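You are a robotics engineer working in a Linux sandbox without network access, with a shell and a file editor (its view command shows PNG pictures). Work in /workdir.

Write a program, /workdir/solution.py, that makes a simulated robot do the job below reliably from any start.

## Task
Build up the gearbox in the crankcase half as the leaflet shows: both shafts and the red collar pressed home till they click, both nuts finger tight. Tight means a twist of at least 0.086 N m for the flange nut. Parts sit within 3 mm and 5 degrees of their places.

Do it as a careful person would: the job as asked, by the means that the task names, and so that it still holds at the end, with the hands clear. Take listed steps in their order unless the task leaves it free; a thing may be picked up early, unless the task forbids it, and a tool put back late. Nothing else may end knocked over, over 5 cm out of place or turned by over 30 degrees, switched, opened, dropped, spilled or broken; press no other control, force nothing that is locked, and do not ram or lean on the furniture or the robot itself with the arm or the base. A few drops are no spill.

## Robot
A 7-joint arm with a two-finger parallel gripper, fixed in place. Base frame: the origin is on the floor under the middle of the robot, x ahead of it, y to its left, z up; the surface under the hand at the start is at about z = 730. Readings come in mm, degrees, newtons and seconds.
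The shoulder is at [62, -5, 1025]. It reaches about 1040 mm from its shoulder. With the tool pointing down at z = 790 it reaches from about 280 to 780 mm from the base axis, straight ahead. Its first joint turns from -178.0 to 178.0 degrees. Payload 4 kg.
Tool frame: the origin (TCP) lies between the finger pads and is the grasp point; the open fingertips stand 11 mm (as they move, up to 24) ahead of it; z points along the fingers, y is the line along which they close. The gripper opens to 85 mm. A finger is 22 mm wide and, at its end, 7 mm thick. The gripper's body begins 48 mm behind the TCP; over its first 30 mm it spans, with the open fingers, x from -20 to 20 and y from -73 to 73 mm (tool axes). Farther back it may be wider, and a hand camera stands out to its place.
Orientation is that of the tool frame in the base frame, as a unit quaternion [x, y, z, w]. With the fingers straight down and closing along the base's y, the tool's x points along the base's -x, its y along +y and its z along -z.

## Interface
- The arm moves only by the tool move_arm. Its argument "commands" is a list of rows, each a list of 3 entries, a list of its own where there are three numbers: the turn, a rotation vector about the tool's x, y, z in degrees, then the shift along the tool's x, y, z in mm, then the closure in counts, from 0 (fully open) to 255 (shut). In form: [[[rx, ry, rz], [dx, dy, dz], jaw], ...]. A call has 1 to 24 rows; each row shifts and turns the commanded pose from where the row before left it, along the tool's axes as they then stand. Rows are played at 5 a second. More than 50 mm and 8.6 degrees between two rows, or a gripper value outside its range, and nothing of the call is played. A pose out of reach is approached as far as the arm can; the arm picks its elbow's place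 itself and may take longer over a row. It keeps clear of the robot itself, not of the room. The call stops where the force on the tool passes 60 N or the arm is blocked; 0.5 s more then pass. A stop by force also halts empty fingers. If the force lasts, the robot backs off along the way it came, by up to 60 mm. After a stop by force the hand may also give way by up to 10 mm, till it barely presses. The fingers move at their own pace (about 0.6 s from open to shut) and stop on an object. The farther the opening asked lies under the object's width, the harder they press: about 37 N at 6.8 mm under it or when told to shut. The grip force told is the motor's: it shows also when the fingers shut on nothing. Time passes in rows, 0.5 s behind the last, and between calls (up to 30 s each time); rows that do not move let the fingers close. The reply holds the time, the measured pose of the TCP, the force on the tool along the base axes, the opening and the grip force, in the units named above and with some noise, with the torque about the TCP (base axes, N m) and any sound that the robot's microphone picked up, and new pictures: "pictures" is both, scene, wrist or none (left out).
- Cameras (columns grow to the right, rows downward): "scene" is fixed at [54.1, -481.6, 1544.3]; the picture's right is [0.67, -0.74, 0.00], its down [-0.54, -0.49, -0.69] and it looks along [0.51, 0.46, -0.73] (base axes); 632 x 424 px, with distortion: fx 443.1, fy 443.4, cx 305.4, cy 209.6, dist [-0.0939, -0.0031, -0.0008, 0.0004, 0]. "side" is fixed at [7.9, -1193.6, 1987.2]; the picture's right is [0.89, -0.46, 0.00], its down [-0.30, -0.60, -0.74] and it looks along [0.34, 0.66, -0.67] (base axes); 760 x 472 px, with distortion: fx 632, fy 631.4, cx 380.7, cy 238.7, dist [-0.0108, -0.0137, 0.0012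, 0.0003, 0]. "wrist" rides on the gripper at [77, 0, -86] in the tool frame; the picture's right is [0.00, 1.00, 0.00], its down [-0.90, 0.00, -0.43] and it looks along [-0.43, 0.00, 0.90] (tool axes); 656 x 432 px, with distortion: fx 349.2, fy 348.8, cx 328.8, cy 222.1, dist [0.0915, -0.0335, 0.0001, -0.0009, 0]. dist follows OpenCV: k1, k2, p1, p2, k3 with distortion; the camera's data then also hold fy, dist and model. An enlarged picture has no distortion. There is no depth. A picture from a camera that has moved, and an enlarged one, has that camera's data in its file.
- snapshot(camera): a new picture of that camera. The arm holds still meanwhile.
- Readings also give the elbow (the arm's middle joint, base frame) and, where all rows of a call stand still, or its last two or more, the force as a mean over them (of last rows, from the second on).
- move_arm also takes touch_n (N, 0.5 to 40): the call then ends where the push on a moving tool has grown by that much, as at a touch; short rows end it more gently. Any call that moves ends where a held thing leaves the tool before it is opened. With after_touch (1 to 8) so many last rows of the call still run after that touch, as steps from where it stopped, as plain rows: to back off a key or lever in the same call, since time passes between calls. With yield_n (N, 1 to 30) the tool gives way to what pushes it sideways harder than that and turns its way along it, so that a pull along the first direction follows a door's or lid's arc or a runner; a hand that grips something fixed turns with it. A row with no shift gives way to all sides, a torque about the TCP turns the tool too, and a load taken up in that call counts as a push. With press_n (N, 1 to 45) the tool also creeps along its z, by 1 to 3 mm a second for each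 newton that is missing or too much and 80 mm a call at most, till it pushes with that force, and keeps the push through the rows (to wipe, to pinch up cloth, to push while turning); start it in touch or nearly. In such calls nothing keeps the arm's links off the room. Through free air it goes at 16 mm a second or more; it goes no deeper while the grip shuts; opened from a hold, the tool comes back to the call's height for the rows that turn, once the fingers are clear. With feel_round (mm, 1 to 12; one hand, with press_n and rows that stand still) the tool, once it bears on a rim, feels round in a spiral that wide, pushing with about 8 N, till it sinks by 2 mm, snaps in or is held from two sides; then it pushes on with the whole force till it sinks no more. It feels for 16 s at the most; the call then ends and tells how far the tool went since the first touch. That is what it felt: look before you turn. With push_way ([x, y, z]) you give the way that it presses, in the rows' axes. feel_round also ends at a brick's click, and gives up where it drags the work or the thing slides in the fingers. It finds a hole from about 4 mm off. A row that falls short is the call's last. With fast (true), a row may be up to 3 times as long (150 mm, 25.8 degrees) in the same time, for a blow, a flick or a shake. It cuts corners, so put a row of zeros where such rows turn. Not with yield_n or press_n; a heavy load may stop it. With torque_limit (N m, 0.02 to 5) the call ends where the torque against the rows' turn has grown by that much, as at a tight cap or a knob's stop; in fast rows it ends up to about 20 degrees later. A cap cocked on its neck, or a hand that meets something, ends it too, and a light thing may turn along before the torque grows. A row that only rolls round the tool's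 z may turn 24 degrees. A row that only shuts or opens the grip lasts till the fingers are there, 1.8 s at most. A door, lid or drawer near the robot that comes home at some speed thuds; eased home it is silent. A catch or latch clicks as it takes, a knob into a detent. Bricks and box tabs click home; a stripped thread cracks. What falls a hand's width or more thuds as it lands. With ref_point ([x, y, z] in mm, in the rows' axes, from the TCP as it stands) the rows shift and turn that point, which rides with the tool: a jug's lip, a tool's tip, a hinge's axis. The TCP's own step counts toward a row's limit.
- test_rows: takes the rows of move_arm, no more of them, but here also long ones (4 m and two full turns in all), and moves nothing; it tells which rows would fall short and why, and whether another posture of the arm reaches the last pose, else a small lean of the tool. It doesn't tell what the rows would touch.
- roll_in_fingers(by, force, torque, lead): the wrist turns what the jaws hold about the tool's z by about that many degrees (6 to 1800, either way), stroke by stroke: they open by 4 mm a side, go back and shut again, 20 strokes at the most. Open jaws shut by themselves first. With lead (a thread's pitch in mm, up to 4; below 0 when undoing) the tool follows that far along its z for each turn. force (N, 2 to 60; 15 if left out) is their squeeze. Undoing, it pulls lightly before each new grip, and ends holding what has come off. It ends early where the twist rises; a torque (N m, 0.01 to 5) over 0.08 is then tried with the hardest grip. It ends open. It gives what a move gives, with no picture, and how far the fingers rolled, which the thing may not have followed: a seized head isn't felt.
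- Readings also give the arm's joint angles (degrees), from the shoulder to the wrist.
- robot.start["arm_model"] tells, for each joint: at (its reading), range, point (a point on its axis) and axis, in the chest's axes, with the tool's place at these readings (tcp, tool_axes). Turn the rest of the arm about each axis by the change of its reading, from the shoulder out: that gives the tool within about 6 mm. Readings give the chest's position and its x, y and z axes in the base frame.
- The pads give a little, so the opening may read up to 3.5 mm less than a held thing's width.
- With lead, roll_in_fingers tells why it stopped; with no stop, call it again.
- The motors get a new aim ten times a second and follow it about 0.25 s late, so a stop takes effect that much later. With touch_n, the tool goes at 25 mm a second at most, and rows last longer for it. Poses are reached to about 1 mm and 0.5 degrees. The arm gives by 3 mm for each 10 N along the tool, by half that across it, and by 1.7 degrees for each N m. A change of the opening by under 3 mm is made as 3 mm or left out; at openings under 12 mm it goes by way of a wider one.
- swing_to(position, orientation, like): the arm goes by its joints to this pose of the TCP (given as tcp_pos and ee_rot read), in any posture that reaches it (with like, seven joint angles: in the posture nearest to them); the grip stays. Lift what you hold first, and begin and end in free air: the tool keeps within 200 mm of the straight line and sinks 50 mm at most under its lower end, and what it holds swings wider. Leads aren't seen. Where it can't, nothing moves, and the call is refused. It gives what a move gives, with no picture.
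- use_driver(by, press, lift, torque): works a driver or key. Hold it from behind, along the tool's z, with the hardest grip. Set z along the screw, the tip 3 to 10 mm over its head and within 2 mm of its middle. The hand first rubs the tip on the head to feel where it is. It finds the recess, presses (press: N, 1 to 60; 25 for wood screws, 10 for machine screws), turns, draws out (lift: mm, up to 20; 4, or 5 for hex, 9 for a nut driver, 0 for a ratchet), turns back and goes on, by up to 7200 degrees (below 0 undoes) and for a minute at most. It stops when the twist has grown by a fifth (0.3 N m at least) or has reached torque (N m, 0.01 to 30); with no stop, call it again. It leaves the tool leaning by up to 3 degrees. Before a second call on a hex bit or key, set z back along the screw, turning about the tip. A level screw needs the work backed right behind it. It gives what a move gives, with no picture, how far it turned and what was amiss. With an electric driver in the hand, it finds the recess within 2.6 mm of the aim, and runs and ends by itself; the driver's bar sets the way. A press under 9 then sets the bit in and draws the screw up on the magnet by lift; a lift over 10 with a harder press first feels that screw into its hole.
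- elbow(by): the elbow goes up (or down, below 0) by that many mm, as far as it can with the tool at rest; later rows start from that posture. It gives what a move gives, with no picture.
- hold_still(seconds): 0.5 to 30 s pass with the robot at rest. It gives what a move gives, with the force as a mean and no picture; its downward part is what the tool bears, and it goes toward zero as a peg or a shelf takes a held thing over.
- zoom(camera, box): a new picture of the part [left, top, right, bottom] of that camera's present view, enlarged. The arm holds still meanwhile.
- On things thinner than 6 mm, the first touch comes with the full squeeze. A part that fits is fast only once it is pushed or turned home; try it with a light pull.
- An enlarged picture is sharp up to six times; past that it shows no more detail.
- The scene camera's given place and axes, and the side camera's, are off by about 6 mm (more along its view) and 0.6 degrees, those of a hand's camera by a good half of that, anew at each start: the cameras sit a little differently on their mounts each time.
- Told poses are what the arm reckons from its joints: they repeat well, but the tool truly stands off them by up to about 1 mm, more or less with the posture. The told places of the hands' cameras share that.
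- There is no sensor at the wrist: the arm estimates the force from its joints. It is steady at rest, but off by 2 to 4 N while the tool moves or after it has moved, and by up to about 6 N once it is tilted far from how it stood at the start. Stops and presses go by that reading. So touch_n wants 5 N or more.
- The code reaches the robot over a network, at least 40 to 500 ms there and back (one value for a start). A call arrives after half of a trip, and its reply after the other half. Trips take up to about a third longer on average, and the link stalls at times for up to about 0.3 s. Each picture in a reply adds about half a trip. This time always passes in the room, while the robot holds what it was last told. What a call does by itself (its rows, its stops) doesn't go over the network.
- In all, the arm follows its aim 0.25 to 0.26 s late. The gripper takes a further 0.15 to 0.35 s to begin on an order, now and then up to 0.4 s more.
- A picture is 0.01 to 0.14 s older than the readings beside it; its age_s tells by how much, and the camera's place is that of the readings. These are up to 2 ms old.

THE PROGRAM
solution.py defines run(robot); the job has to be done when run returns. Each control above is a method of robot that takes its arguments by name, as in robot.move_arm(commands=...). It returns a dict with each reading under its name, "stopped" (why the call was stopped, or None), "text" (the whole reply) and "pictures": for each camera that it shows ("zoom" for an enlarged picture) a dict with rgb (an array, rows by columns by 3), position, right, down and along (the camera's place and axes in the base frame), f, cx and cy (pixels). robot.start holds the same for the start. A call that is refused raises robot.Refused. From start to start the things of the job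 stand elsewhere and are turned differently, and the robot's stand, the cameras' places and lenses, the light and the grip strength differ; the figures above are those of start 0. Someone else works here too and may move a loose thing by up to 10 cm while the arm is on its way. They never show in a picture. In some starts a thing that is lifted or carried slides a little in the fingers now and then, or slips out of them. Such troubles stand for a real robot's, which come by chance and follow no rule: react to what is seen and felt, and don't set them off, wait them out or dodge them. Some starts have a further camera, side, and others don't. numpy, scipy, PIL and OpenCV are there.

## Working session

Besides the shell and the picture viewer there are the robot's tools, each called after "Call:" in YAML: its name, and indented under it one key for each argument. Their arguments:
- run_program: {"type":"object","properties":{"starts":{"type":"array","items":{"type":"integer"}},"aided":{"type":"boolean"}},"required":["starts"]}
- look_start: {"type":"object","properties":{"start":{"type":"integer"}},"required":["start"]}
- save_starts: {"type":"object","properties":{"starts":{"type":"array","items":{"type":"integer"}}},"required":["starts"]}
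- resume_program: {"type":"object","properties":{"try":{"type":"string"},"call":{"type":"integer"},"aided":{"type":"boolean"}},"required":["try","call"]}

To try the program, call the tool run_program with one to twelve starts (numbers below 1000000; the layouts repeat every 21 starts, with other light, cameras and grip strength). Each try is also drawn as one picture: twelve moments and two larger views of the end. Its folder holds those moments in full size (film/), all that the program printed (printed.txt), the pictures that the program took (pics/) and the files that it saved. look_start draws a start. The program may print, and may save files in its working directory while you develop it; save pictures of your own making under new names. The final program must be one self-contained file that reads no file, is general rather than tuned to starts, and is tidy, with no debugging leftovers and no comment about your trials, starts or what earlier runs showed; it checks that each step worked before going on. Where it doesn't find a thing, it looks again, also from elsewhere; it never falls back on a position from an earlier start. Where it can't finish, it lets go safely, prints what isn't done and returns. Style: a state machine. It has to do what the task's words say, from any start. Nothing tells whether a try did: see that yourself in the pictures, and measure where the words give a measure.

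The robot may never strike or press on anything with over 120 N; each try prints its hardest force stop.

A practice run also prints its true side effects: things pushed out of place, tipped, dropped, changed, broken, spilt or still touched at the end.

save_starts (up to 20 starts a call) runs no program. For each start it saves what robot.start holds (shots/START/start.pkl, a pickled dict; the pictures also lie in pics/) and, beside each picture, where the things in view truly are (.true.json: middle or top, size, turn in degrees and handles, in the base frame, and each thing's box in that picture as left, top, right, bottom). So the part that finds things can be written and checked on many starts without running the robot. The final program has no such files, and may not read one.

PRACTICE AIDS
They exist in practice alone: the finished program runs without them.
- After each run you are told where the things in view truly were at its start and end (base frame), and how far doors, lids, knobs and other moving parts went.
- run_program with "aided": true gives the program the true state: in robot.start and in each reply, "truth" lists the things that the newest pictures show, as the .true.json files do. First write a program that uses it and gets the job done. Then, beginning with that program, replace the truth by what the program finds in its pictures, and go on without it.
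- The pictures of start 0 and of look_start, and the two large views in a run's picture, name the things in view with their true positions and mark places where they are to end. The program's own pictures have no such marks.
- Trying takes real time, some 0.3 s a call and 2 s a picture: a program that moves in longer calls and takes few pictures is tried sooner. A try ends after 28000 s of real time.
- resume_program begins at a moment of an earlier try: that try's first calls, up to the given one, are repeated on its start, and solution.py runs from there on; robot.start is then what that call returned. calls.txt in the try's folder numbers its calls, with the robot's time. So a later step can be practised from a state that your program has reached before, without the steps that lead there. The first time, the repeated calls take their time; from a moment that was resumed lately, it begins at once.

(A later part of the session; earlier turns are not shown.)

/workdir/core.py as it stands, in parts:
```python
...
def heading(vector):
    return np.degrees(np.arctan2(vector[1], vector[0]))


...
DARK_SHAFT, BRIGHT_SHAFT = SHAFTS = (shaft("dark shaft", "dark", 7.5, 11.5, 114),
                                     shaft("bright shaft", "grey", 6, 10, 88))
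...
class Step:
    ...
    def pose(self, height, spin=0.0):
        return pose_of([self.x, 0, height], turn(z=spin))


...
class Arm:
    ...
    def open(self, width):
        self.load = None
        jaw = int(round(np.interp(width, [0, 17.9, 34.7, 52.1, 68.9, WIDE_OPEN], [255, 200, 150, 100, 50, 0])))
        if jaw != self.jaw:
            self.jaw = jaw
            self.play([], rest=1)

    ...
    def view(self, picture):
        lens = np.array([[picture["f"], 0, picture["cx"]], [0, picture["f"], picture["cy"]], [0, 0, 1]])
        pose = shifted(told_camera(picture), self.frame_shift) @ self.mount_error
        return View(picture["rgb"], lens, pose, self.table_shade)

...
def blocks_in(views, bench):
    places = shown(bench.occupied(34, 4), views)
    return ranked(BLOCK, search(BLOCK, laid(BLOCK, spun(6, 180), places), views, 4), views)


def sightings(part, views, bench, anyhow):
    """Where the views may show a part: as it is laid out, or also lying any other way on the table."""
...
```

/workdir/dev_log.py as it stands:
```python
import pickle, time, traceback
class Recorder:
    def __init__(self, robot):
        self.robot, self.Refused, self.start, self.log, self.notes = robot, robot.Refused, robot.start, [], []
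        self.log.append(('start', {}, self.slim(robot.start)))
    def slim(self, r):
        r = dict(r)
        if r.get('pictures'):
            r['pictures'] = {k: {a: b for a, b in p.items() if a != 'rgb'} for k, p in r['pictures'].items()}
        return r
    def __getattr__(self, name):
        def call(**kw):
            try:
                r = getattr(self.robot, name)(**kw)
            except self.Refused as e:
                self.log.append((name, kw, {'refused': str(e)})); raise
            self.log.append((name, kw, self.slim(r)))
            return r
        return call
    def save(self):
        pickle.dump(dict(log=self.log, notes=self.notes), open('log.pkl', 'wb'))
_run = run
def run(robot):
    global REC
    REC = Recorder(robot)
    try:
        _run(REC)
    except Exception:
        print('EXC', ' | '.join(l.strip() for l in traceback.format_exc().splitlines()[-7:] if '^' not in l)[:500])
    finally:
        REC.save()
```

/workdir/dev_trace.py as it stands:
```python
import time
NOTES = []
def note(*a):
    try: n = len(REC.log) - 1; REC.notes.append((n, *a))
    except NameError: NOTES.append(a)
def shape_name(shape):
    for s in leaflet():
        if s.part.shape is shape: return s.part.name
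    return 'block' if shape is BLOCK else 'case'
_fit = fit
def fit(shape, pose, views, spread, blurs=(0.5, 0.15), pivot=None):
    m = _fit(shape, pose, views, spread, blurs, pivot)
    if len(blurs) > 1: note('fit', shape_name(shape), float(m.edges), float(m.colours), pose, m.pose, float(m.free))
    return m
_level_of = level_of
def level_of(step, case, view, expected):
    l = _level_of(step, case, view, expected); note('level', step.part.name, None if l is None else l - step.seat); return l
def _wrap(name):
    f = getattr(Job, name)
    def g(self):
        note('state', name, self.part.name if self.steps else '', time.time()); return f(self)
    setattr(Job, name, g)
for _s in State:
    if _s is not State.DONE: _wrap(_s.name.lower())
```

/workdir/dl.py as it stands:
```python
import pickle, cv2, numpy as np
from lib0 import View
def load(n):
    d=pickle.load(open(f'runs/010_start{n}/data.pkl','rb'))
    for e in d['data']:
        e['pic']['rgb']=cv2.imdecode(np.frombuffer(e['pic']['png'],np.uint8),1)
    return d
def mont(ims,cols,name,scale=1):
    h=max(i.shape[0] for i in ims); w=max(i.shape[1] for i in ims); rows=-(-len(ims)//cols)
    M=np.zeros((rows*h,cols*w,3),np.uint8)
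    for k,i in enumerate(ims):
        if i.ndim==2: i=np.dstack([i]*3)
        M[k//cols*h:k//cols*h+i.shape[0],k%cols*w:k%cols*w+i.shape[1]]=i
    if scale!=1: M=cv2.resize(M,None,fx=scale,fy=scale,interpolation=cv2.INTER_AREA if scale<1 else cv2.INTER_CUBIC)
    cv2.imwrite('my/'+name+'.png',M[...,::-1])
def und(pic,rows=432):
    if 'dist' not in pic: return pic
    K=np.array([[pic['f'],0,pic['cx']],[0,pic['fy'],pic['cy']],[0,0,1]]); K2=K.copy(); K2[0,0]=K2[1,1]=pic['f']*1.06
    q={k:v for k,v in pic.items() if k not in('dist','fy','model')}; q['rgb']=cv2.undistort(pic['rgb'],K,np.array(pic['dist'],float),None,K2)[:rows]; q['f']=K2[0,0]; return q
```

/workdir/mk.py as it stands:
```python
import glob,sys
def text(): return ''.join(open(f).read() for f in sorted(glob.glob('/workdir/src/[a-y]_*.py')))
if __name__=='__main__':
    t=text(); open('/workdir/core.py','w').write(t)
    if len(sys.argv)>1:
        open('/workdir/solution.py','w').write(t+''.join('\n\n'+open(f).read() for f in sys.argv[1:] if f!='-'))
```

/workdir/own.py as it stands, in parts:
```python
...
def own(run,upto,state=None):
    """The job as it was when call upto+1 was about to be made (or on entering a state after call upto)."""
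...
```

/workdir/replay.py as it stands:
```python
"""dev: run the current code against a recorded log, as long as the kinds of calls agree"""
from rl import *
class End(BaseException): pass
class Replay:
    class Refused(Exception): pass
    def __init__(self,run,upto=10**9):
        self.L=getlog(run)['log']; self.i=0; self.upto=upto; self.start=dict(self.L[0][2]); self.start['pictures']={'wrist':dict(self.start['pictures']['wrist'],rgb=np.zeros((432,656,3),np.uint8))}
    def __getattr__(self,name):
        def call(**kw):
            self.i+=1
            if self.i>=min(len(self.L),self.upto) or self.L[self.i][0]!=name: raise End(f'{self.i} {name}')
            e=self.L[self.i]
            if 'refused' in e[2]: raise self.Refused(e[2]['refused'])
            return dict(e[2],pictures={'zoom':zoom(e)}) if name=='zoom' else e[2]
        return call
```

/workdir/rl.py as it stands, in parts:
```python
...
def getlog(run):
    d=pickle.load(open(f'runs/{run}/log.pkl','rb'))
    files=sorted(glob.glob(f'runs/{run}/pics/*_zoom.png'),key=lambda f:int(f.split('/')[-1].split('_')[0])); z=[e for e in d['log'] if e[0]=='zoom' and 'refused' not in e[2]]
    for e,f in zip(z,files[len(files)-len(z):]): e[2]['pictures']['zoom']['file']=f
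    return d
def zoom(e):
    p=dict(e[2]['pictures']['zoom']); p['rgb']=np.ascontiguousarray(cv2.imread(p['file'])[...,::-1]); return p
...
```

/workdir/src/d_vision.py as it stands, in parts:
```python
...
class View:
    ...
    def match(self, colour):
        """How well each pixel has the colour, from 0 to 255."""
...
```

```bash
cd /workdir && python3 mk.py dev_trace.py dev_log.py && python3 -c "import solution" && rm -rf src_v4 && cp -r src src_v4
```

```text
(no output)
```

Call:
run_program:
  starts: [44,45,46,47,48,49,50,51]

```text
start 44: the program ran to its end; ended at 1496 s after 628 calls; force stops 0; side effects: none; picture: runs/023_start44/film.png
truly, at the start (base frame, mm): crankcase half middle [618.0, -23.0, 787.0], turned -91.0 degrees; red ringed bright gear middle [520.0, -172.0, 736.0], turned 64.0 degrees; red ringed dark gear middle [626.0, 156.0, 736.0], turned -89.0 degrees; yellow ringed bright gear middle [448.0, -39.0, 736.0], turned 121.0 degrees; yellow ringed dark gear middle [449.0, -192.0, 736.0], turned 7.0 degrees; green ringed bright gear middle [702.0, -236.0, 736.0], turned -99.0 degrees; green ringed dark gear middle [431.0, 104.0, 736.0], turned -106.0 degrees; blue ringed bright gear middle [794.0, 203.0, 736.0], turned -16.0 degrees; blue ringed dark gear middle [763.0, -370.0, 736.0], turned 154.0 degrees; small bronze spacer middle [687.0, -180.0, 735.0], turned -126.0 degrees; large bronze spacer middle [426.0, 372.0, 735.0], turned 31.0 degrees; distance tube middle [809.0, 29.0, 757.0], turned -91.0 degrees; distance tube middle [658.0, -345.0, 757.0], turned -69.0 degrees; bearing bridge middle [733.0, -34.0, 735.0], turned 94.0 degrees; black oil seal middle [587.0, -178.0, 734.0], turned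 -89.0 degrees; front sprocket middle [586.0, -371.0, 735.0], turned -125.0 degrees
truly, at the end (base frame, mm): crankcase half middle [618.0, -23.0, 787.0], turned -91.0 degrees; red ringed bright gear middle [619.0, -2.0, 768.0], turned 79.0 degrees; red ringed dark gear middle [618.0, -44.0, 768.0], turned -4.0 degrees; yellow ringed bright gear middle [619.0, -2.0, 780.0], turned 178.0 degrees; yellow ringed dark gear middle [618.0, -44.0, 780.0], turned -146.0 degrees; green ringed bright gear middle [619.0, -2.0, 792.0], turned -86.0 degrees; green ringed dark gear middle [618.0, -45.0, 792.0], turned -42.0 degrees; blue ringed bright gear middle [619.0, -2.0, 804.0], turned -94.0 degrees; blue ringed dark gear middle [618.0, -44.0, 804.0], turned -101.0 degrees; small bronze spacer middle [619.0, -3.0, 815.0], turned -138.0 degrees; large bronze spacer middle [618.0, -44.0, 815.0], turned 88.0 degrees; distance tube middle [617.0, -106.0, 793.0], turned -2.0 degrees; distance tube middle [620.0, 60.0, 793.0], turned -24.0 degrees; bearing bridge middle [618.0, -23.0, 826.0], turned -91.0 degrees; black oil seal middle [618.0, -44.0, 835.0], turned -45.0 degrees; front sprocket middle [618.0, -44.0, 844.0], turned -3.0 degrees
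The dark shaft is in place: it clicked.
The bright shaft is in place: it clicked.
The red ringed bright gear is in place.
The red ringed dark gear is in place.
The yellow ringed bright gear is in place.
The yellow ringed dark gear is in place.
The green ringed bright gear is in place.
The green ringed dark gear is in place.
The blue ringed bright gear is in place.
The blue ringed dark gear is in place.
The distance tube is in place.
The distance tube is in place.
The small spacer is in place.
The large spacer is in place.
The bearing bridge is in place.
The oil seal is in place.
The flange nut is in place: it bears a twist of 0.18 N m.
The flange nut is in place: it bears a twist of 0.18 N m.
The front sprocket is in place.
The red collar is in place: it clicked.

start 45: the program ran to its end; ended at 1792 s after 738 calls; force stops 0; side effects: none; picture: runs/023_start45/film.png
truly, at the start (base frame, mm): crankcase half middle [619.0, 13.0, 787.0], turned -89.0 degrees; red ringed bright gear middle [458.0, 16.0, 736.0], turned 71.0 degrees; red ringed dark gear middle [597.0, 415.0, 736.0], turned 116.0 degrees; yellow ringed bright gear middle [485.0, 140.0, 736.0], turned -95.0 degrees; yellow ringed dark gear middle [475.0, -91.0, 736.0], turned -59.0 degrees; green ringed bright gear middle [577.0, -251.0, 736.0], turned -158.0 degrees; green ringed dark gear middle [735.0, 68.0, 736.0], turned 25.0 degrees; blue ringed bright gear middle [553.0, 254.0, 736.0], turned 20.0 degrees; blue ringed dark gear middle [653.0, -289.0, 736.0], turned 130.0 degrees; small bronze spacer middle [700.0, -229.0, 735.0], turned 102.0 degrees; large bronze spacer middle [792.0, 289.0, 735.0], turned 176.0 degrees; distance tube middle [783.0, 337.0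, 757.0], turned 65.0 degrees; distance tube middle [658.0, -229.0, 757.0], turned 115.0 degrees; bearing bridge middle [773.0, -82.0, 735.0], turned 69.0 degrees; black oil seal middle [505.0, -269.0, 734.0], turned 169.0 degrees; front sprocket middle [823.0, 67.0, 735.0], turned -85.0 degrees
truly, at the end (base frame, mm): crankcase half middle [617.0, 11.0, 787.0], turned -89.0 degrees; red ringed bright gear middle [617.0, 32.0, 768.0], turned 94.0 degrees; red ringed dark gear middle [618.0, -10.0, 768.0], turned -163.0 degrees; yellow ringed bright gear middle [617.0, 33.0, 780.0], turned 94.0 degrees; yellow ringed dark gear middle [617.0, -10.0, 780.0], turned 101.0 degrees; green ringed bright gear middle [617.0, 32.0, 792.0], turned 141.0 degrees; green ringed dark gear middle [617.0, -9.0, 792.0], turned 133.0 degrees; blue ringed bright gear middle [617.0, 33.0, 804.0], turned -12.0 degrees; blue ringed dark gear middle [618.0, -9.0, 804.0], turned -61.0 degrees; small bronze spacer middle [617.0, 32.0, 815.0], turned 148.0 degrees; large bronze spacer middle [618.0, -9.0, 815.0], turned -138.0 degrees; distance tube middle [616.0, 95.0, 793.0], turned -39.0 degrees; distance tube middle [618.0, -72.0, 793.0], turned -140.0 degrees; bearing bridge middle [617.0, 11.0, 826.0], turned -89.0 degrees; black oil seal middle [617.0, -9.0, 835.0], turned -85.0 degrees; front sprocket middle [617.0, -10.0, 844.0], turned -24.0 degrees
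The dark shaft is in place: it clicked.
The bright shaft is in place: it clicked.
The red ringed bright gear is in place.
The red ringed dark gear is in place.
The yellow ringed bright gear is in place.
The yellow ringed dark gear is in place.
The green ringed bright gear is in place.
The green ringed dark gear is in place.
The blue ringed bright gear is in place.
The blue ringed dark gear is in place.
The distance tube is in place.
The distance tube is in place.
The small spacer is in place.
The large spacer is in place.
The bearing bridge is in place.
The oil seal is in place.
The flange nut is in place: it bears a twist of 0.18 N m.
The flange nut is in place: it bears a twist of 0.18 N m.
The front sprocket is in place.
The red collar is in place: it clicked.

start 46: the program ran to its end; ended at 1418 s after 593 calls; force stops 0; side effects: none; picture: runs/023_start46/film.png
truly, at the start (base frame, mm): crankcase half middle [621.0, -15.0, 787.0], turned -89.0 degrees; red ringed bright gear middle [518.0, -21.0, 736.0], turned -8.0 degrees; red ringed dark gear middle [758.0, 345.0, 736.0], turned -123.0 degrees; yellow ringed bright gear middle [619.0, 239.0, 736.0], turned 59.0 degrees; yellow ringed dark gear middle [608.0, -182.0, 736.0], turned -164.0 degrees; green ringed bright gear middle [391.0, -32.0, 736.0], turned -94.0 degrees; green ringed dark gear middle [504.0, 53.0, 736.0], turned 100.0 degrees; blue ringed bright gear middle [486.0, 180.0, 736.0], turned 73.0 degrees; blue ringed dark gear middle [701.0, -277.0, 736.0], turned 75.0 degrees; small bronze spacer middle [457.0, -213.0, 735.0], turned -153.0 degrees; large bronze spacer middle [809.0, 274.0, 735.0], turned 89.0 degrees; distance tube middle [822.0, 140.0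, 757.0], turned -54.0 degrees; distance tube middle [759.0, -303.0, 757.0], turned -58.0 degrees; bearing bridge middle [746.0, 13.0, 735.0], turned -83.0 degrees; black oil seal middle [539.0, -373.0, 734.0], turned -108.0 degrees; front sprocket middle [732.0, -197.0, 735.0], turned -40.0 degrees
truly, at the end (base frame, mm): crankcase half middle [619.0, -13.0, 787.0], turned -88.0 degrees; red ringed bright gear middle [619.0, 8.0, 768.0], turned -115.0 degrees; red ringed dark gear middle [620.0, -34.0, 768.0], turned -93.0 degrees; yellow ringed bright gear middle [618.0, 8.0, 780.0], turned -9.0 degrees; yellow ringed dark gear middle [620.0, -34.0, 780.0], turned -29.0 degrees; green ringed bright gear middle [618.0, 8.0, 792.0], turned -23.0 degrees; green ringed dark gear middle [620.0, -34.0, 792.0], turned -169.0 degrees; blue ringed bright gear middle [619.0, 8.0, 804.0], turned -18.0 degrees; blue ringed dark gear middle [620.0, -34.0, 804.0], turned -133.0 degrees; small bronze spacer middle [619.0, 8.0, 815.0], turned -151.0 degrees; large bronze spacer middle [619.0, -34.0, 815.0], turned 137.0 degrees; distance tube middle [622.0, -96.0, 793.0], turned 23.0 degrees; distance tube middle [617.0, 69.0, 793.0], turned -116.0 degrees; bearing bridge middle [619.0, -13.0, 826.0], turned -88.0 degrees; black oil seal middle [620.0, -34.0, 835.0], turned 14.0 degrees; front sprocket middle [619.0, -34.0, 844.0], turned 153.0 degrees
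The dark shaft is in place: it clicked.
The bright shaft is in place: it clicked.
The red ringed bright gear is in place.
The red ringed dark gear is in place.
The yellow ringed bright gear is in place.
The yellow ringed dark gear is in place.
The green ringed bright gear is in place.
The green ringed dark gear is in place.
The blue ringed bright gear is in place.
The blue ringed dark gear is in place.
The distance tube is in place.
The distance tube is in place.
The small spacer is in place.
The large spacer is in place.
The bearing bridge is in place.
The oil seal is in place.
The flange nut is in place: it bears a twist of 0.18 N m.
The flange nut is in place: it bears a twist of 0.18 N m.
The front sprocket is in place.
The red collar is in place: it clicked.

start 47: the program ran to its end; ended at 1490 s after 602 calls; force stops 0; side effects: none; picture: runs/023_start47/film.png
truly, at the start (base frame, mm): crankcase half middle [644.0, 31.0, 787.0], turned -89.0 degrees; red ringed bright gear middle [573.0, -179.0, 736.0], turned 12.0 degrees; red ringed dark gear middle [446.0, 215.0, 736.0], turned -137.0 degrees; yellow ringed bright gear middle [655.0, 262.0, 736.0], turned -30.0 degrees; yellow ringed dark gear middle [492.0, -128.0, 736.0], turned -153.0 degrees; green ringed bright gear middle [605.0, -247.0, 736.0], turned 133.0 degrees; green ringed dark gear middle [404.0, 312.0, 736.0], turned 59.0 degrees; blue ringed bright gear middle [480.0, 51.0, 736.0], turned -12.0 degrees; blue ringed dark gear middle [570.0, 247.0, 736.0], turned -98.0 degrees; small bronze spacer middle [441.0, -297.0, 735.0], turned -45.0 degrees; large bronze spacer middle [630.0, 336.0, 735.0], turned -37.0 degrees; distance tube middle [743.0, 122.0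, 757.0], turned 160.0 degrees; distance tube middle [664.0, -173.0, 757.0], turned 57.0 degrees; bearing bridge middle [790.0, -98.0, 735.0], turned 115.0 degrees; black oil seal middle [804.0, -269.0, 734.0], turned -64.0 degrees; front sprocket middle [519.0, -292.0, 735.0], turned -149.0 degrees
truly, at the end (base frame, mm): crankcase half middle [641.0, 29.0, 787.0], turned -89.0 degrees; red ringed bright gear middle [641.0, 50.0, 768.0], turned -40.0 degrees; red ringed dark gear middle [642.0, 9.0, 768.0], turned -55.0 degrees; yellow ringed bright gear middle [642.0, 50.0, 780.0], turned -68.0 degrees; yellow ringed dark gear middle [642.0, 8.0, 780.0], turned 26.0 degrees; green ringed bright gear middle [641.0, 50.0, 792.0], turned 103.0 degrees; green ringed dark gear middle [642.0, 8.0, 792.0], turned 42.0 degrees; blue ringed bright gear middle [642.0, 50.0, 804.0], turned 24.0 degrees; blue ringed dark gear middle [641.0, 8.0, 804.0], turned 26.0 degrees; small bronze spacer middle [641.0, 50.0, 815.0], turned -75.0 degrees; large bronze spacer middle [642.0, 8.0, 815.0], turned 11.0 degrees; distance tube middle [643.0, -54.0, 793.0], turned -75.0 degrees; distance tube middle [640.0, 112.0, 793.0], turned -17.0 degrees; bearing bridge middle [642.0, 30.0, 826.0], turned -89.0 degrees; black oil seal middle [642.0, 8.0, 835.0], turned 13.0 degrees; front sprocket middle [642.0, 8.0, 844.0], turned -41.0 degrees
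The dark shaft is in place: it clicked.
The bright shaft is in place: it clicked.
The red ringed bright gear is in place.
The red ringed dark gear is in place.
The yellow ringed bright gear is in place.
The yellow ringed dark gear is in place.
The green ringed bright gear is in place.
The green ringed dark gear is in place.
The blue ringed bright gear is in place.
The blue ringed dark gear is in place.
The distance tube is in place.
The distance tube is in place.
The small spacer is in place.
The large spacer is in place.
The bearing bridge is in place.
The oil seal is in place.
The flange nut is in place: it bears a twist of 0.18 N m.
The flange nut is in place: it bears a twist of 0.18 N m.
The front sprocket is in place.
The red collar is in place: it clicked.

start 48: the program ran to its end; ended at 1406 s after 616 calls; force stops 0; side effects: none; picture: runs/023_start48/film.png
truly, at the start (base frame, mm): crankcase half middle [605.0, 2.0, 787.0], turned -91.0 degrees; red ringed bright gear middle [743.0, -220.0, 736.0], turned -137.0 degrees; red ringed dark gear middle [582.0, 358.0, 736.0], turned 143.0 degrees; yellow ringed bright gear middle [559.0, 249.0, 736.0], turned -141.0 degrees; yellow ringed dark gear middle [469.0, -189.0, 736.0], turned -13.0 degrees; green ringed bright gear middle [616.0, -278.0, 736.0], turned -169.0 degrees; green ringed dark gear middle [793.0, 186.0, 736.0], turned -83.0 degrees; blue ringed bright gear middle [427.0, 54.0, 736.0], turned -89.0 degrees; blue ringed dark gear middle [452.0, -82.0, 736.0], turned -86.0 degrees; small bronze spacer middle [743.0, -285.0, 735.0], turned 160.0 degrees; large bronze spacer middle [748.0, 314.0, 735.0], turned 123.0 degrees; distance tube middle [737.0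, 85.0, 757.0], turned 40.0 degrees; distance tube middle [613.0, -399.0, 757.0], turned -92.0 degrees; bearing bridge middle [749.0, -63.0, 735.0], turned -84.0 degrees; black oil seal middle [565.0, -170.0, 734.0], turned 129.0 degrees; front sprocket middle [887.0, -297.0, 735.0], turned 78.0 degrees
truly, at the end (base frame, mm): crankcase half middle [602.0, 0.0, 787.0], turned -91.0 degrees; red ringed bright gear middle [603.0, 21.0, 768.0], turned 163.0 degrees; red ringed dark gear middle [602.0, -21.0, 768.0], turned 162.0 degrees; yellow ringed bright gear middle [603.0, 21.0, 780.0], turned 158.0 degrees; yellow ringed dark gear middle [602.0, -21.0, 780.0], turned -174.0 degrees; green ringed bright gear middle [603.0, 21.0, 792.0], turned 131.0 degrees; green ringed dark gear middle [602.0, -21.0, 792.0], turned -23.0 degrees; blue ringed bright gear middle [603.0, 21.0, 804.0], turned 170.0 degrees; blue ringed dark gear middle [603.0, -21.0, 804.0], turned 90.0 degrees; small bronze spacer middle [603.0, 21.0, 815.0], turned 130.0 degrees; large bronze spacer middle [602.0, -21.0, 815.0], turned 151.0 degrees; distance tube middle [604.0, 83.0, 793.0], turned 49.0 degrees; distance tube middle [601.0, -83.0, 793.0], turned 70.0 degrees; bearing bridge middle [603.0, 0.0, 826.0], turned -91.0 degrees; black oil seal middle [602.0, -21.0, 835.0], turned 144.0 degrees; front sprocket middle [602.0, -21.0, 844.0], turned 151.0 degrees
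The dark shaft is in place: it clicked.
The bright shaft is in place: it clicked.
The red ringed bright gear is in place.
The red ringed dark gear is in place.
The yellow ringed bright gear is in place.
The yellow ringed dark gear is in place.
The green ringed bright gear is in place.
The green ringed dark gear is in place.
The blue ringed bright gear is in place.
The blue ringed dark gear is in place.
The distance tube is in place.
The distance tube is in place.
The small spacer is in place.
The large spacer is in place.
The bearing bridge is in place.
The oil seal is in place.
The flange nut is in place: it bears a twist of 0.18 N m.
The flange nut is in place: it bears a twist of 0.18 N m.
The front sprocket is in place.
The red collar is in place: it clicked.

start 49: the program ran to its end; ended at 1506 s after 615 calls; force stops 0; side effects: none; picture: runs/023_start49/film.png
truly, at the start (base frame, mm): crankcase half middle [624.0, 128.0, 787.0], turned -180.0 degrees; red ringed bright gear middle [576.0, -19.0, 736.0], turned -44.0 degrees; red ringed dark gear middle [624.0, 363.0, 736.0], turned -91.0 degrees; yellow ringed bright gear middle [456.0, 362.0, 736.0], turned 75.0 degrees; yellow ringed dark gear middle [586.0, 264.0, 736.0], turned 20.0 degrees; green ringed bright gear middle [669.0, -27.0, 736.0], turned -33.0 degrees; green ringed dark gear middle [544.0, 400.0, 736.0], turned 44.0 degrees; blue ringed bright gear middle [774.0, 410.0, 736.0], turned 175.0 degrees; blue ringed dark gear middle [398.0, -204.0, 736.0], turned -91.0 degrees; small bronze spacer middle [570.0, -199.0, 735.0], turned 24.0 degrees; large bronze spacer middle [451.0, 98.0, 735.0], turned -167.0 degrees; distance tube middle [458.0, 424.0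, 757.0], turned -142.0 degrees; distance tube middle [392.0, -17.0, 757.0], turned 137.0 degrees; bearing bridge middle [819.0, -67.0, 735.0], turned -86.0 degrees; black oil seal middle [621.0, -274.0, 734.0], turned 77.0 degrees; front sprocket middle [712.0, -132.0, 735.0], turned -78.0 degrees
truly, at the end (base frame, mm): crankcase half middle [623.0, 127.0, 787.0], turned -180.0 degrees; red ringed bright gear middle [645.0, 127.0, 768.0], turned 49.0 degrees; red ringed dark gear middle [602.0, 127.0, 768.0], turned -56.0 degrees; yellow ringed bright gear middle [645.0, 127.0, 780.0], turned -10.0 degrees; yellow ringed dark gear middle [602.0, 127.0, 780.0], turned 34.0 degrees; green ringed bright gear middle [644.0, 127.0, 792.0], turned -27.0 degrees; green ringed dark gear middle [602.0, 127.0, 792.0], turned 0.0 degrees; blue ringed bright gear middle [645.0, 127.0, 804.0], turned 132.0 degrees; blue ringed dark gear middle [603.0, 127.0, 804.0], turned -164.0 degrees; small bronze spacer middle [644.0, 127.0, 815.0], turned 73.0 degrees; large bronze spacer middle [602.0, 127.0, 815.0], turned -75.0 degrees; distance tube middle [541.0, 127.0, 793.0], turned 158.0 degrees; distance tube middle [706.0, 128.0, 793.0], turned -89.0 degrees; bearing bridge middle [624.0, 127.0, 826.0], turned 180.0 degrees; black oil seal middle [602.0, 127.0, 835.0], turned 122.0 degrees; front sprocket middle [603.0, 127.0, 844.0], turned -3.0 degrees
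The dark shaft is in place: it clicked.
The bright shaft is in place: it clicked.
The red ringed bright gear is in place.
The red ringed dark gear is in place.
The yellow ringed bright gear is in place.
The yellow ringed dark gear is in place.
The green ringed bright gear is in place.
The green ringed dark gear is in place.
The blue ringed bright gear is in place.
The blue ringed dark gear is in place.
The distance tube is in place.
The distance tube is in place.
The small spacer is in place.
The large spacer is in place.
The bearing bridge is in place.
The oil seal is in place.
The flange nut is in place: it bears a twist of 0.18 N m.
The flange nut is in place: it bears a twist of 0.18 N m.
The front sprocket is in place.
The red collar is in place: it clicked.

start 50: the program ran to its end; ended at 1545 s after 676 calls; force stops 0; side effects: none; picture: runs/023_start50/film.png
truly, at the start (base frame, mm): crankcase half middle [620.0, 100.0, 787.0], turned -90.0 degrees; red ringed bright gear middle [760.0, -14.0, 736.0], turned 132.0 degrees; red ringed dark gear middle [664.0, 320.0, 736.0], turned -44.0 degrees; yellow ringed bright gear middle [516.0, 123.0, 736.0], turned 7.0 degrees; yellow ringed dark gear middle [377.0, -17.0, 736.0], turned 84.0 degrees; green ringed bright gear middle [434.0, 91.0, 736.0], turned -32.0 degrees; green ringed dark gear middle [570.0, 432.0, 736.0], turned 5.0 degrees; blue ringed bright gear middle [550.0, 268.0, 736.0], turned -104.0 degrees; blue ringed dark gear middle [705.0, -119.0, 736.0], turned 169.0 degrees; small bronze spacer middle [726.0, -228.0, 735.0], turned 61.0 degrees; large bronze spacer middle [467.0, 456.0, 735.0], turned -160.0 degrees; distance tube middle [520.0, 199.0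, 757.0], turned 138.0 degrees; distance tube middle [624.0, -213.0, 757.0], turned -92.0 degrees; bearing bridge middle [784.0, 133.0, 735.0], turned -69.0 degrees; black oil seal middle [775.0, -138.0, 734.0], turned -52.0 degrees; front sprocket middle [595.0, -82.0, 735.0], turned 156.0 degrees
truly, at the end (base frame, mm): crankcase half middle [620.0, 99.0, 787.0], turned -90.0 degrees; red ringed bright gear middle [620.0, 120.0, 768.0], turned 163.0 degrees; red ringed dark gear middle [619.0, 78.0, 768.0], turned 46.0 degrees; yellow ringed bright gear middle [620.0, 120.0, 780.0], turned -95.0 degrees; yellow ringed dark gear middle [619.0, 78.0, 780.0], turned 157.0 degrees; green ringed bright gear middle [620.0, 120.0, 792.0], turned 13.0 degrees; green ringed dark gear middle [620.0, 78.0, 792.0], turned 100.0 degrees; blue ringed bright gear middle [620.0, 120.0, 804.0], turned 179.0 degrees; blue ringed dark gear middle [620.0, 78.0, 804.0], turned -41.0 degrees; small bronze spacer middle [620.0, 120.0, 815.0], turned 135.0 degrees; large bronze spacer middle [620.0, 78.0, 815.0], turned -130.0 degrees; distance tube middle [621.0, 182.0, 793.0], turned 105.0 degrees; distance tube middle [619.0, 16.0, 793.0], turned 27.0 degrees; bearing bridge middle [620.0, 99.0, 826.0], turned -90.0 degrees; black oil seal middle [620.0, 78.0, 835.0], turned 17.0 degrees; front sprocket middle [620.0, 78.0, 844.0], turned -82.0 degrees
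The dark shaft is in place: it clicked.
The bright shaft is in place: it clicked.
The red ringed bright gear is in place.
The red ringed dark gear slipped from the fingers.
The red ringed dark gear is in place.
The yellow ringed bright gear is in place.
The yellow ringed dark gear is in place.
The green ringed bright gear is in place.
The green ringed dark gear is in place.
The blue ringed bright gear is in place.
The blue ringed dark gear is in place.
The distance tube is in place.
The distance tube is in place.
The small spacer is in place.
The large spacer is in place.
The bearing bridge slipped from the fingers.
The bearing bridge is in place.
The oil seal is in place.
The flange nut is in place: it bears a twist of 0.18 N m.
The flange nut is in place: it bears a twist of 0.18 N m.
The front sprocket is in place.
The red collar slipped from the fingers.
The red collar is in place: it clicked.

start 51: the program ran to its end; ended at 1726 s after 639 calls; force stops 0; side effects: none; picture: runs/023_start51/film.png
truly, at the start (base frame, mm): crankcase half middle [593.0, -144.0, 787.0], turned -84.0 degrees; red ringed bright gear middle [458.0, -366.0, 736.0], turned -94.0 degrees; red ringed dark gear middle [420.0, -186.0, 736.0], turned -139.0 degrees; yellow ringed bright gear middle [788.0, 137.0, 736.0], turned -84.0 degrees; yellow ringed dark gear middle [445.0, -463.0, 736.0], turned 144.0 degrees; green ringed bright gear middle [779.0, -398.0, 736.0], turned 52.0 degrees; green ringed dark gear middle [463.0, 65.0, 736.0], turned -145.0 degrees; blue ringed bright gear middle [564.0, 164.0, 736.0], turned 75.0 degrees; blue ringed dark gear middle [591.0, -512.0, 736.0], turned 164.0 degrees; small bronze spacer middle [694.0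, -320.0, 735.0], turned 93.0 degrees; large bronze spacer middle [716.0, -10.0, 735.0], turned 36.0 degrees; distance tube middle [571.0, 11.0, 757.0], turned -148.0 degrees; distance tube middle [396.0, -370.0, 757.0], turned 84.0 degrees; bearing bridge middle [739.0, -163.0, 735.0], turned -90.0 degrees; black oil seal middle [674.0, -533.0, 734.0], turned 135.0 degrees; front sprocket middle [628.0, -427.0, 735.0], turned -167.0 degrees
truly, at the end (base frame, mm): crankcase half middle [593.0, -144.0, 787.0], turned -84.0 degrees; red ringed bright gear middle [591.0, -124.0, 768.0], turned -157.0 degrees; red ringed dark gear middle [595.0, -165.0, 768.0], turned -143.0 degrees; yellow ringed bright gear middle [590.0, -123.0, 780.0], turned 118.0 degrees; yellow ringed dark gear middle [595.0, -165.0, 780.0], turned -63.0 degrees; green ringed bright gear middle [590.0, -123.0, 792.0], turned 30.0 degrees; green ringed dark gear middle [595.0, -166.0, 792.0], turned 15.0 degrees; blue ringed bright gear middle [591.0, -124.0, 804.0], turned 23.0 degrees; blue ringed dark gear middle [595.0, -165.0, 804.0], turned 125.0 degrees; small bronze spacer middle [591.0, -123.0, 815.0], turned 55.0 degrees; large bronze spacer middle [596.0, -165.0, 815.0], turned 147.0 degrees; distance tube middle [601.0, -227.0, 793.0], turned -123.0 degrees; distance tube middle [584.0, -62.0, 793.0], turned 70.0 degrees; bearing bridge middle [593.0, -144.0, 826.0], turned -83.0 degrees; black oil seal middle [596.0, -165.0, 835.0], turned -99.0 degrees; front sprocket middle [595.0, -166.0, 844.0], turned -70.0 degrees
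The dark shaft slipped from the fingers.
The dark shaft is in place: it clicked.
The bright shaft is in place: it clicked.
The red ringed bright gear is in place.
The red ringed dark gear is in place.
The yellow ringed bright gear is in place.
The yellow ringed dark gear is in place.
The green ringed bright gear is in place.
The green ringed dark gear is in place.
The blue ringed bright gear is in place.
The blue ringed dark gear is in place.
The distance tube is in place.
The distance tube is in place.
The small spacer is in place.
The large spacer is in place.
The bearing bridge is in place.
The oil seal is in place.
The flange nut is in place: it bears a twist of 0.18 N m.
The flange nut is in place: it bears a twist of 0.18 N m.
The front sprocket is in place.
The red collar is in place: it clicked.
```

```bash
cd /workdir; for s in 44 45 46 47 48 49 50 51; do echo "== $s"; python3 sm.py 023_start$s | sed -E 's/([A-Z]{3})[A-Z_]*@/\1@/g; s/\[[0-9]+ stopped in row [0-9]+: it sank and be\]/~/g' | grep -E "RUM|UNB|SET|DRA|RAK|SUR|thud|None|CAR.*CAR|PRE.*PRE|TIG.*TIG|MES.*MES" | cut -c1-700; done
```

```text
== 44
== 45
dark..; dark shaft t44: FIN@29 RUM@29 SUR@71 FIN@95 FIN@95 RUM@107 SUR@126 FIN@144 FIN@144 PIC@147 CAR@152 THR@156 CHE@164 level=3.0 PRE@169 <snap> CHE@178 level=1.5 NEX@184
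== 46
larg..1.75; bear..-0.25; oil ..-0.25; flange nut t793: FIN@438 PIC@441 CAR@447 THR@451 CHE@455 level=5.0 TIG@460 CHE@469 level=-2.5 TIG@474 CHE@482 level=-1.0 NEX@487
== 47
== 48
dist..1.0; distance tube t579: FIN@329 SUR@341 FIN@359 FIN@359 PIC@362 CAR@367 THR@371 CHE@376 level=1.25 NEX@381
== 49
gree..0.25; blue..0.75; blue..0.75; dist..0.0; dist..0.0; small spacer t626: FIN@349 PIC@352 CAR@357 THR@361 ~ CAR@370 THR@376 ~ CHE@380 level=0.75 NEX@385
bearing bridge t747: FIN@409 PIC@412 RAK@412 FIN@418 PIC@423 CAR@428 THR@432 CHE@440 level=0.25 NEX@445
== 50
dark..; dark..2.5 1.5; brig..2.0 1.75; red ..0.25; red ringed dark gear t213: FIN@130 PIC@133 CAR@138 [139 stopped in row 5: the held thing] CHE@139 level=None level=None FIN@147 PIC@150 CAR@156 THR@160 CHE@164 level=0.5 NEX@170
larg..0.0; bearing bridge t739: FIN@414 PIC@417 CAR@423 <thud> [425 stopped in row 3: the held thing] CHE@425 level=None level=None FIN@432 PIC@435 CAR@441 THR@445 CHE@453 level=-0.5 NEX@458
flange nut t858: FIN@484 PIC@487 CAR@492 THR@496 CHE@503 level=8.0 TIG@508 [518 the grip shut on nothing] CHE@518 level=2.5 TIG@523 CHE@534 level=0.5 NEX@539
flange nut t1129: FIN@539 PIC@542 CAR@548 THR@552 CHE@557 level=6.5 TIG@562 [571 the grip shut on nothing] [572 the grip shut on nothing] CHE@572 level=-1.25 TIG@577 CHE@590 level=-1.25 NEX@595
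fron..0.25; red collar t1448: FIN@617 PIC@620 CAR@626 <thud> [628 stopped in row 4: the held thing] CHE@628 level=None level=None FIN@635 PIC@638 CAR@645 THR@649 ~ CHE@657 level=1.25 PRE@662 <snap> CHE@669 [670 stopped in row 2: the held thing] level=0.5 NEX@675
== 51
brig..2.25 1.5; red ..-0.25; red ..0.0; yellow ringed bright gear t310: FIN@148 SUR@151 FIN@169 FIN@169 PIC@177 CAR@184 THR@188 CHE@193 level=0.75 NEX@198
blue..0.0; blue..0.25; dist..-0.5; distance tube t774: FIN@360 PIC@363 CAR@368 CAR@372 THR@377 CHE@385 level=0.75 NEX@390
```

```bash
cd /workdir && python3 sm.py 023_start50 503 595 -v | grep -E "roll|level|TIGH|touch_n': 8" | cut -c1-330;  python3 sm.py 023_start46 455 487 -v | grep -E "roll|level|TIGH|touch_n': 8" | cut -c1-330; python3 - <<'EOF'
import pickle
L=pickle.load(open('/workdir/runs/023_start50/log.pkl','rb'))['log']
for i in (517,518,570,571,572): print(i,L[i][0],L[i][2]['text'][:900].replace('\n',' | '))
EOF
python3 sm.py 023_start45 19 150 -f -a | cut -c1-900; python3 sm.py 023_start48 329 362 -f -a | cut -c1-900; python3 sm.py 023_start51 148 180 -f -a | cut -c1-900
```

```text
 level=8.0
flange nut t898: TIGHTEN@508
513 move 7 {'touch_n': 8} t907 [621.9 182.2 866.8] F [ 0.2 -1.   2.3] w22.7   
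516 roll 0 {'by': 1800, 'force': 15, 'torque': 0.18, 'lead': 1.25} t971 [620.8 181.8 867.5] F [ 0.6 -0.1  0.2] w22.4   
517 roll 0 {'by': 1800, 'force': 15, 'torque': 0.18, 'lead': 1.25} t1033 [620.4 182.3 867.4] F [-0.8  0.1 -0.2] w23.2   
518 roll 0 {'by': 1800, 'force': 15, 'torque': 0.18, 'lead': 1.25} t1050 [621.7 181.7 868.7] F [-0.9  0.1 -0.4] w0.0 the grip shut on nothing  
 level=2.5
flange nut t1055: TIGHTEN@523
528 move 6 {'touch_n': 8} t1064 [621.3 183.1 862.1] F [ 0.4 -1.8  0.9] w23.2   
533 roll 0 {'by': 1800, 'force': 15, 'torque': 0.18, 'lead': 1.25} t1111 [620.7 182.2 861. ] F [ 0.5 -0.5 -0.8] w21.3 the twist at the wrist rose to the torque asked for  
534 roll 0 {'by': 1800, 'force': 15, 'torque': 0.18, 'lead': 1.25} t1122 [620.6 182.1 861.2] F [ 0.6 -1.1 -1.5] w20.0 the twist at the wrist rose to the torque asked for  
 level=0.5
 level=6.5
flange nut t1165: TIGHTEN@562
566 move 7 {'touch_n': 8} t1172 [618.7  15.1 865.5] F [ 0.3 -0.3  1.4] w23.2   
569 roll 0 {'by': 1800, 'force': 15, 'torque': 0.18, 'lead': 1.25} t1236 [618.4  15.7 864.3] F [-0.1 -2.5 -1.6] w22.7   
570 roll 0 {'by': 1800, 'force': 15, 'torque': 0.18, 'lead': 1.25} t1307 [618.7  15.6 864.2] F [ 0.2 -1.5 -0.3] w23.2   
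571 roll 0 {'by': 1800, 'force': 15, 'torque': 0.18, 'lead': 1.25} t1349 [619.   16.2 866.8] F [ 0.9  0.  -1.6] w7.3 the grip shut on nothing  
572 roll 0 {'by': 1800, 'force': 15, 'torque': 0.18, 'lead': 1.25} t1362 [619.3  15.7 868.7] F [ 1.1 -2.   1.4] w0.0 the grip shut on nothing  
 level=-1.25
flange nut t1368: TIGHTEN@577
585 move 6 {'touch_n': 8} t1380 [619.9  16.  858.3] F [ 0.3 -1.   0.3] w23.5   
589 roll 0 {'by': 1800, 'force': 15, 'torque': 0.18, 'lead': 1.25} t1396 [619.6  15.4 858.7] F [ 0.7 -1.3  0.8] w23.2 the twist at the wrist rose to the torque asked for  
590 roll 0 {'by': 1800, 'force': 15, 'torque': 0.18, 'lead': 1.25} t1408 [619.6  15.5 858.7] F [ 0.7 -0.9 -0.3] w20.0 the twist at the wrist rose to the torque asked for  
 level=-1.25
 level=5.0
flange nut t833: TIGHTEN@460
466 move 7 {'touch_n': 8} t843 [617.   70.  864.1] F [-0.5  2.  -1.7] w24.1   
467 roll 0 {'by': 1800, 'force': 15, 'torque': 0.18, 'lead': 1.25} t905 [617.1  71.  860.7] F [ 0.6  0.2 -0.9] w22.0   
468 roll 0 {'by': 1800, 'force': 15, 'torque': 0.18, 'lead': 1.25} t975 [616.8  71.3 857.9] F [-0.4  0.3  1.1] w21.2   
469 roll 0 {'by': 1800, 'force': 15, 'torque': 0.18, 'lead': 1.25} t1023 [617.1  71.1 856. ] F [ 0.8  1.1 -0.7] w21.2 the twist at the wrist rose to the torque asked for  
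 level=-2.5
flange nut t1028: TIGHTEN@474
480 move 7 {'touch_n': 8} t1039 [617.   69.9 856.6] F [-0.3  0.3 -1.8] w23.2   
481 roll 0 {'by': 1800, 'force': 15, 'torque': 0.18, 'lead': 1.25} t1053 [617.1  71.  856.7] F [ 0.2  0.1 -0.9] w23.2 the twist at the wrist rose to the torque asked for  
482 roll 0 {'by': 1800, 'force': 15, 'torque': 0.18, 'lead': 1.25} t1064 [617.1  71.1 856.8] F [-0.3 -1.1 -3. ] w20.3 the twist at the wrist rose to the torque asked for  
 level=-1.0
517 roll_in_fingers time_s: 1033.3 | tcp_pos: [620.4, 182.3, 867.4] | ee_rot: [-0.154, 0.988, -0.007, 0.009] | force: [-0.8, 0.1, -0.2] | mean force: [-0.73, 0.1, -0.08] | ft_torque: [-0.14, -0.14, 0.04] | gripper_width: 23.2 | grip_force: 0.0 | joint angles: [37.6, 50.0, 39.4, 71.5, -30.8, 68.0, -160.0] | elbow: [321.9, 193.1, 1291.9] | chest position: [0.0, -0.0, 1024.9] | chest axes: [[1.0, 0.0, 0.0], [0.0, 1.0, 0.0], [0.0, 0.0, 1.0]] | fingers rolled: 720.0 | strokes: 5
518 roll_in_fingers time_s: 1050.0 | tcp_pos: [621.7, 181.7, 868.7] | ee_rot: [0.988, 0.151, 0.006, 0.005] | force: [-0.9, 0.1, -0.4] | mean force: [-0.78, -0.09, -0.07] | ft_torque: [-0.06, -0.11, 0.07] | gripper_width: 0.0 | grip_force: 34.5 | joint angles: [16.1, 46.5, -4.2, 69.5, 4.1, 63.5, -3.3] | elbow: [353.9, 79.0, 1315.1] | chest position: [0.0, -0.0, 1024.9] | chest axes: [[1.0, 0.0, 0.0], [0.0, 1.0, 0.0], [0.0, 0.0, 1.0]] | fingers rolled: 0.0 | strokes: 0 | stopped: the grip shut on nothing
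570 roll_in_fingers time_s: 1307.0 | tcp_pos: [618.7, 15.6, 864.2] | ee_rot: [0.078, 0.997, 0.004, 0.002] | force: [0.2, -1.5, -0.3] | mean force: [0.27, -1.63, -0.26] | ft_torque: [0.17, 0.17, 0.07] | gripper_width: 23.2 | grip_force: 0.1 | joint angles: [24.9, 48.7, 45.6, 78.8, -36.2, 67.1, -164.1] | elbow: [352.1, 127.9, 1299.0] | chest position: [0.0, -0.0, 1024.9] | chest axes: [[1.0, 0.0, 0.0], [0.0, 1.0, 0.0], [0.0, 0.0, 1.0]] | fingers rolled: 900.0 | strokes: 6
571 roll_in_fingers time_s: 1348.6 | tcp_pos: [619.0, 16.2, 866.8] | ee_rot: [0.764, -0.645, -0.003, -0.005] | force: [0.9, 0.0, -1.6] | mean force: [1.62, -0.01, -0.85] | ft_torque: [-0.07, 0.13, -0.08] | gripper_width: 7.3 | grip_force: 42.7 | joint angles: [11.6, 43.5, 19.2, 77.6, -15.8, 61.4, -70.1] | elbow: [346.9, 53.2, 1328.0] | chest position: [0.0, -0.0, 1024.9] | chest axes: [[1.0, 0.0, 0.0], [0.0, 1.0, 0.0], [0.0, 0.0, 1.0]] | fingers rolled: 295.0 | strokes: 3 | stopped: the grip shut on nothing
572 roll_in_fingers time_s: 1362.0 | tcp_pos: [619.3, 15.7, 868.7] | ee_rot: [-0.698, 0.716, 0.004, 0.003] | force: [1.1, -2.0, 1.4] | mean force: [0.85, -1.85, 4.5] | ft_torque: [0.15, 0.15, 0.05] | gripper_width: 0.0 | grip_force: 34.5 | joint angles: [13.1, 43.8, 22.1, 77.3, -17.8, 62.3, -79.8] | elbow: [347.0, 61.1, 1327.0] | chest position: [0.0, -0.0, 1024.9] | chest axes: [[1.0, 0.0, 0.0], [0.0, 1.0, 0.0], [0.0, 0.0, 1.0]] | fingers rolled: 11.0 | strokes: 1 | stopped: the grip shut on nothing
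dark shaft t25: FIND_CASE@19 CALIBRATE@19 (case 1.21 1.00 0.0 d6.0) (case 1.28 1.00 0.0 d6.6) (case 1.23 1.00 0.0 d6.2) (case 1.35 1.00 0.0 d4.2) (case 1.41 1.00 0.0 d4.5) (case 1.35 0.99 0.0 d4.4) (case 1.38 1.00 0.0 d4.5) (case 1.42 1.00 0.0 d4.5) (case 0.90 0.76 0.1 d4.7) (case 1.27 1.00 0.0 d7.2) (case 1.33 1.00 0.0 d7.4) (case 0.89 0.77 0.0 d5.7) (case 1.03 0.98 0.0 d9.5) (case 1.04 0.99 0.0 d9.1) (case 1.10 0.99 0.0 d9.8) (case 1.32 1.00 0.1 d8.0) (case 1.34 0.99 0.1 d8.3) (case 1.36 0.99 0.1 d8.4) (case 1.40 1.00 0.1 d4.6) (case 1.39 0.99 0.1 d4.6) (case 1.40 0.99 0.1 d4.6) (case 1.41 0.99 0.1 d4.7) (case 1.46 1.00 0.1 d4.7) (case 1.43 0.99 0.1 d4.8) (case 1.37 0.99 0.1 d8.8) (case 1.36 0.99 0.1 d8.8) (case 1.36 0.99 0.1 d8.8) (case 0.73 0.86 0.1 d9.4) (case 0.74 0.82 0.1 d9.0) (case 0.73 0.84 0.1 d8.1) (case 1.09 0.99 0.0 d4.2) (case 1.00 0.99 0.0 d3.9) (case 1.02 0.99 0.0 d3.8) 

 level=1.0
distance tube t579: NEXT@329
distance tube t579: FIND@329 (distance tube 0.58 1.00 0.6 d0.3) (distance tube 0.52 1.00 0.6 d0.4) (distance tube 0.34 0.96 0.6 d0.4) (distance tube 0.34 0.97 0.4 d0.2) (distance tube 0.59 1.00 0.5 d0.3) (distance tube 0.50 1.00 0.5 d0.1) SURVEY@341 FIND_CASE@359 FIND@359 (distance tube 1.21 1.00 0.9 d0.3) PICK@362

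 level=0.0
red ringed dark gear t310: NEXT@148
yellow ringed bright gear t310: FIND@148 (yellow ringed  1.30 0.99 0.5 d0.2) (yellow ringed  0.39 0.23 0.6 d4.4) SURVEY@151 FIND_CASE@169 FIND@169 (yellow ringed  0.71 0.97 0.5 d0.8) (yellow ringed  0.58 0.86 0.4 d3.7) (yellow ringed  0.44 0.98 0.6 d0.5) (yellow ringed  1.41 0.99 0.7 d0.3) (yellow ringed  0.38 0.14 0.7 d3.3) PICK@177
```

```bash
cd /workdir && cat > t59.py <<'EOF'
from rl import *
from own import own
run='023_start45'
j=own(run,29,'find'); a=j.arm
print('shade',a.table_shade)
for m in blocks_in(j.views,j.bench): print('block',m.pose[:3,3],round(heading(m.pose[:3,0])),round(m.edges,2),round(m.colours,2),round(m.free,2))
for m in sightings(DARK_SHAFT,j.views,j.bench,False): print('shaft',m.pose[:3,3],round(m.edges,2),round(m.colours,2),round(m.free,2))
mont([v.rgb for v in j.views],3,'a',0.6)
mont([v.match('wood') for v in j.views],3,'b',0.6)
run='023_start51'
j=own(run,148,'find'); a=j.arm; L=getlog(run)['log']
vs=[a.view(zoom(L[i])) for i in (150,151,176,177) if L[i][0]=='zoom']
mont([x for v in vs for x in (v.rgb,v.match('table'))],2,'c',0.7)
EOF
(ulimit -v 3000000; python3 t59.py | grep -v "in place")
```

```text
end state
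shade [-0.13 -0.17  5.01]
block [672.36 227.85 730.  ] 85 1.19 0.78 0.68
block [675.57 263.07 730.  ] 85 1.06 0.76 0.68
block [708.13 484.07 730.  ] 179 0.58 0.55 0.58
block [688.93 243.98 730.  ] 100 0.47 0.48 0.69
The dark shaft slipped from the fingers.
end state
```

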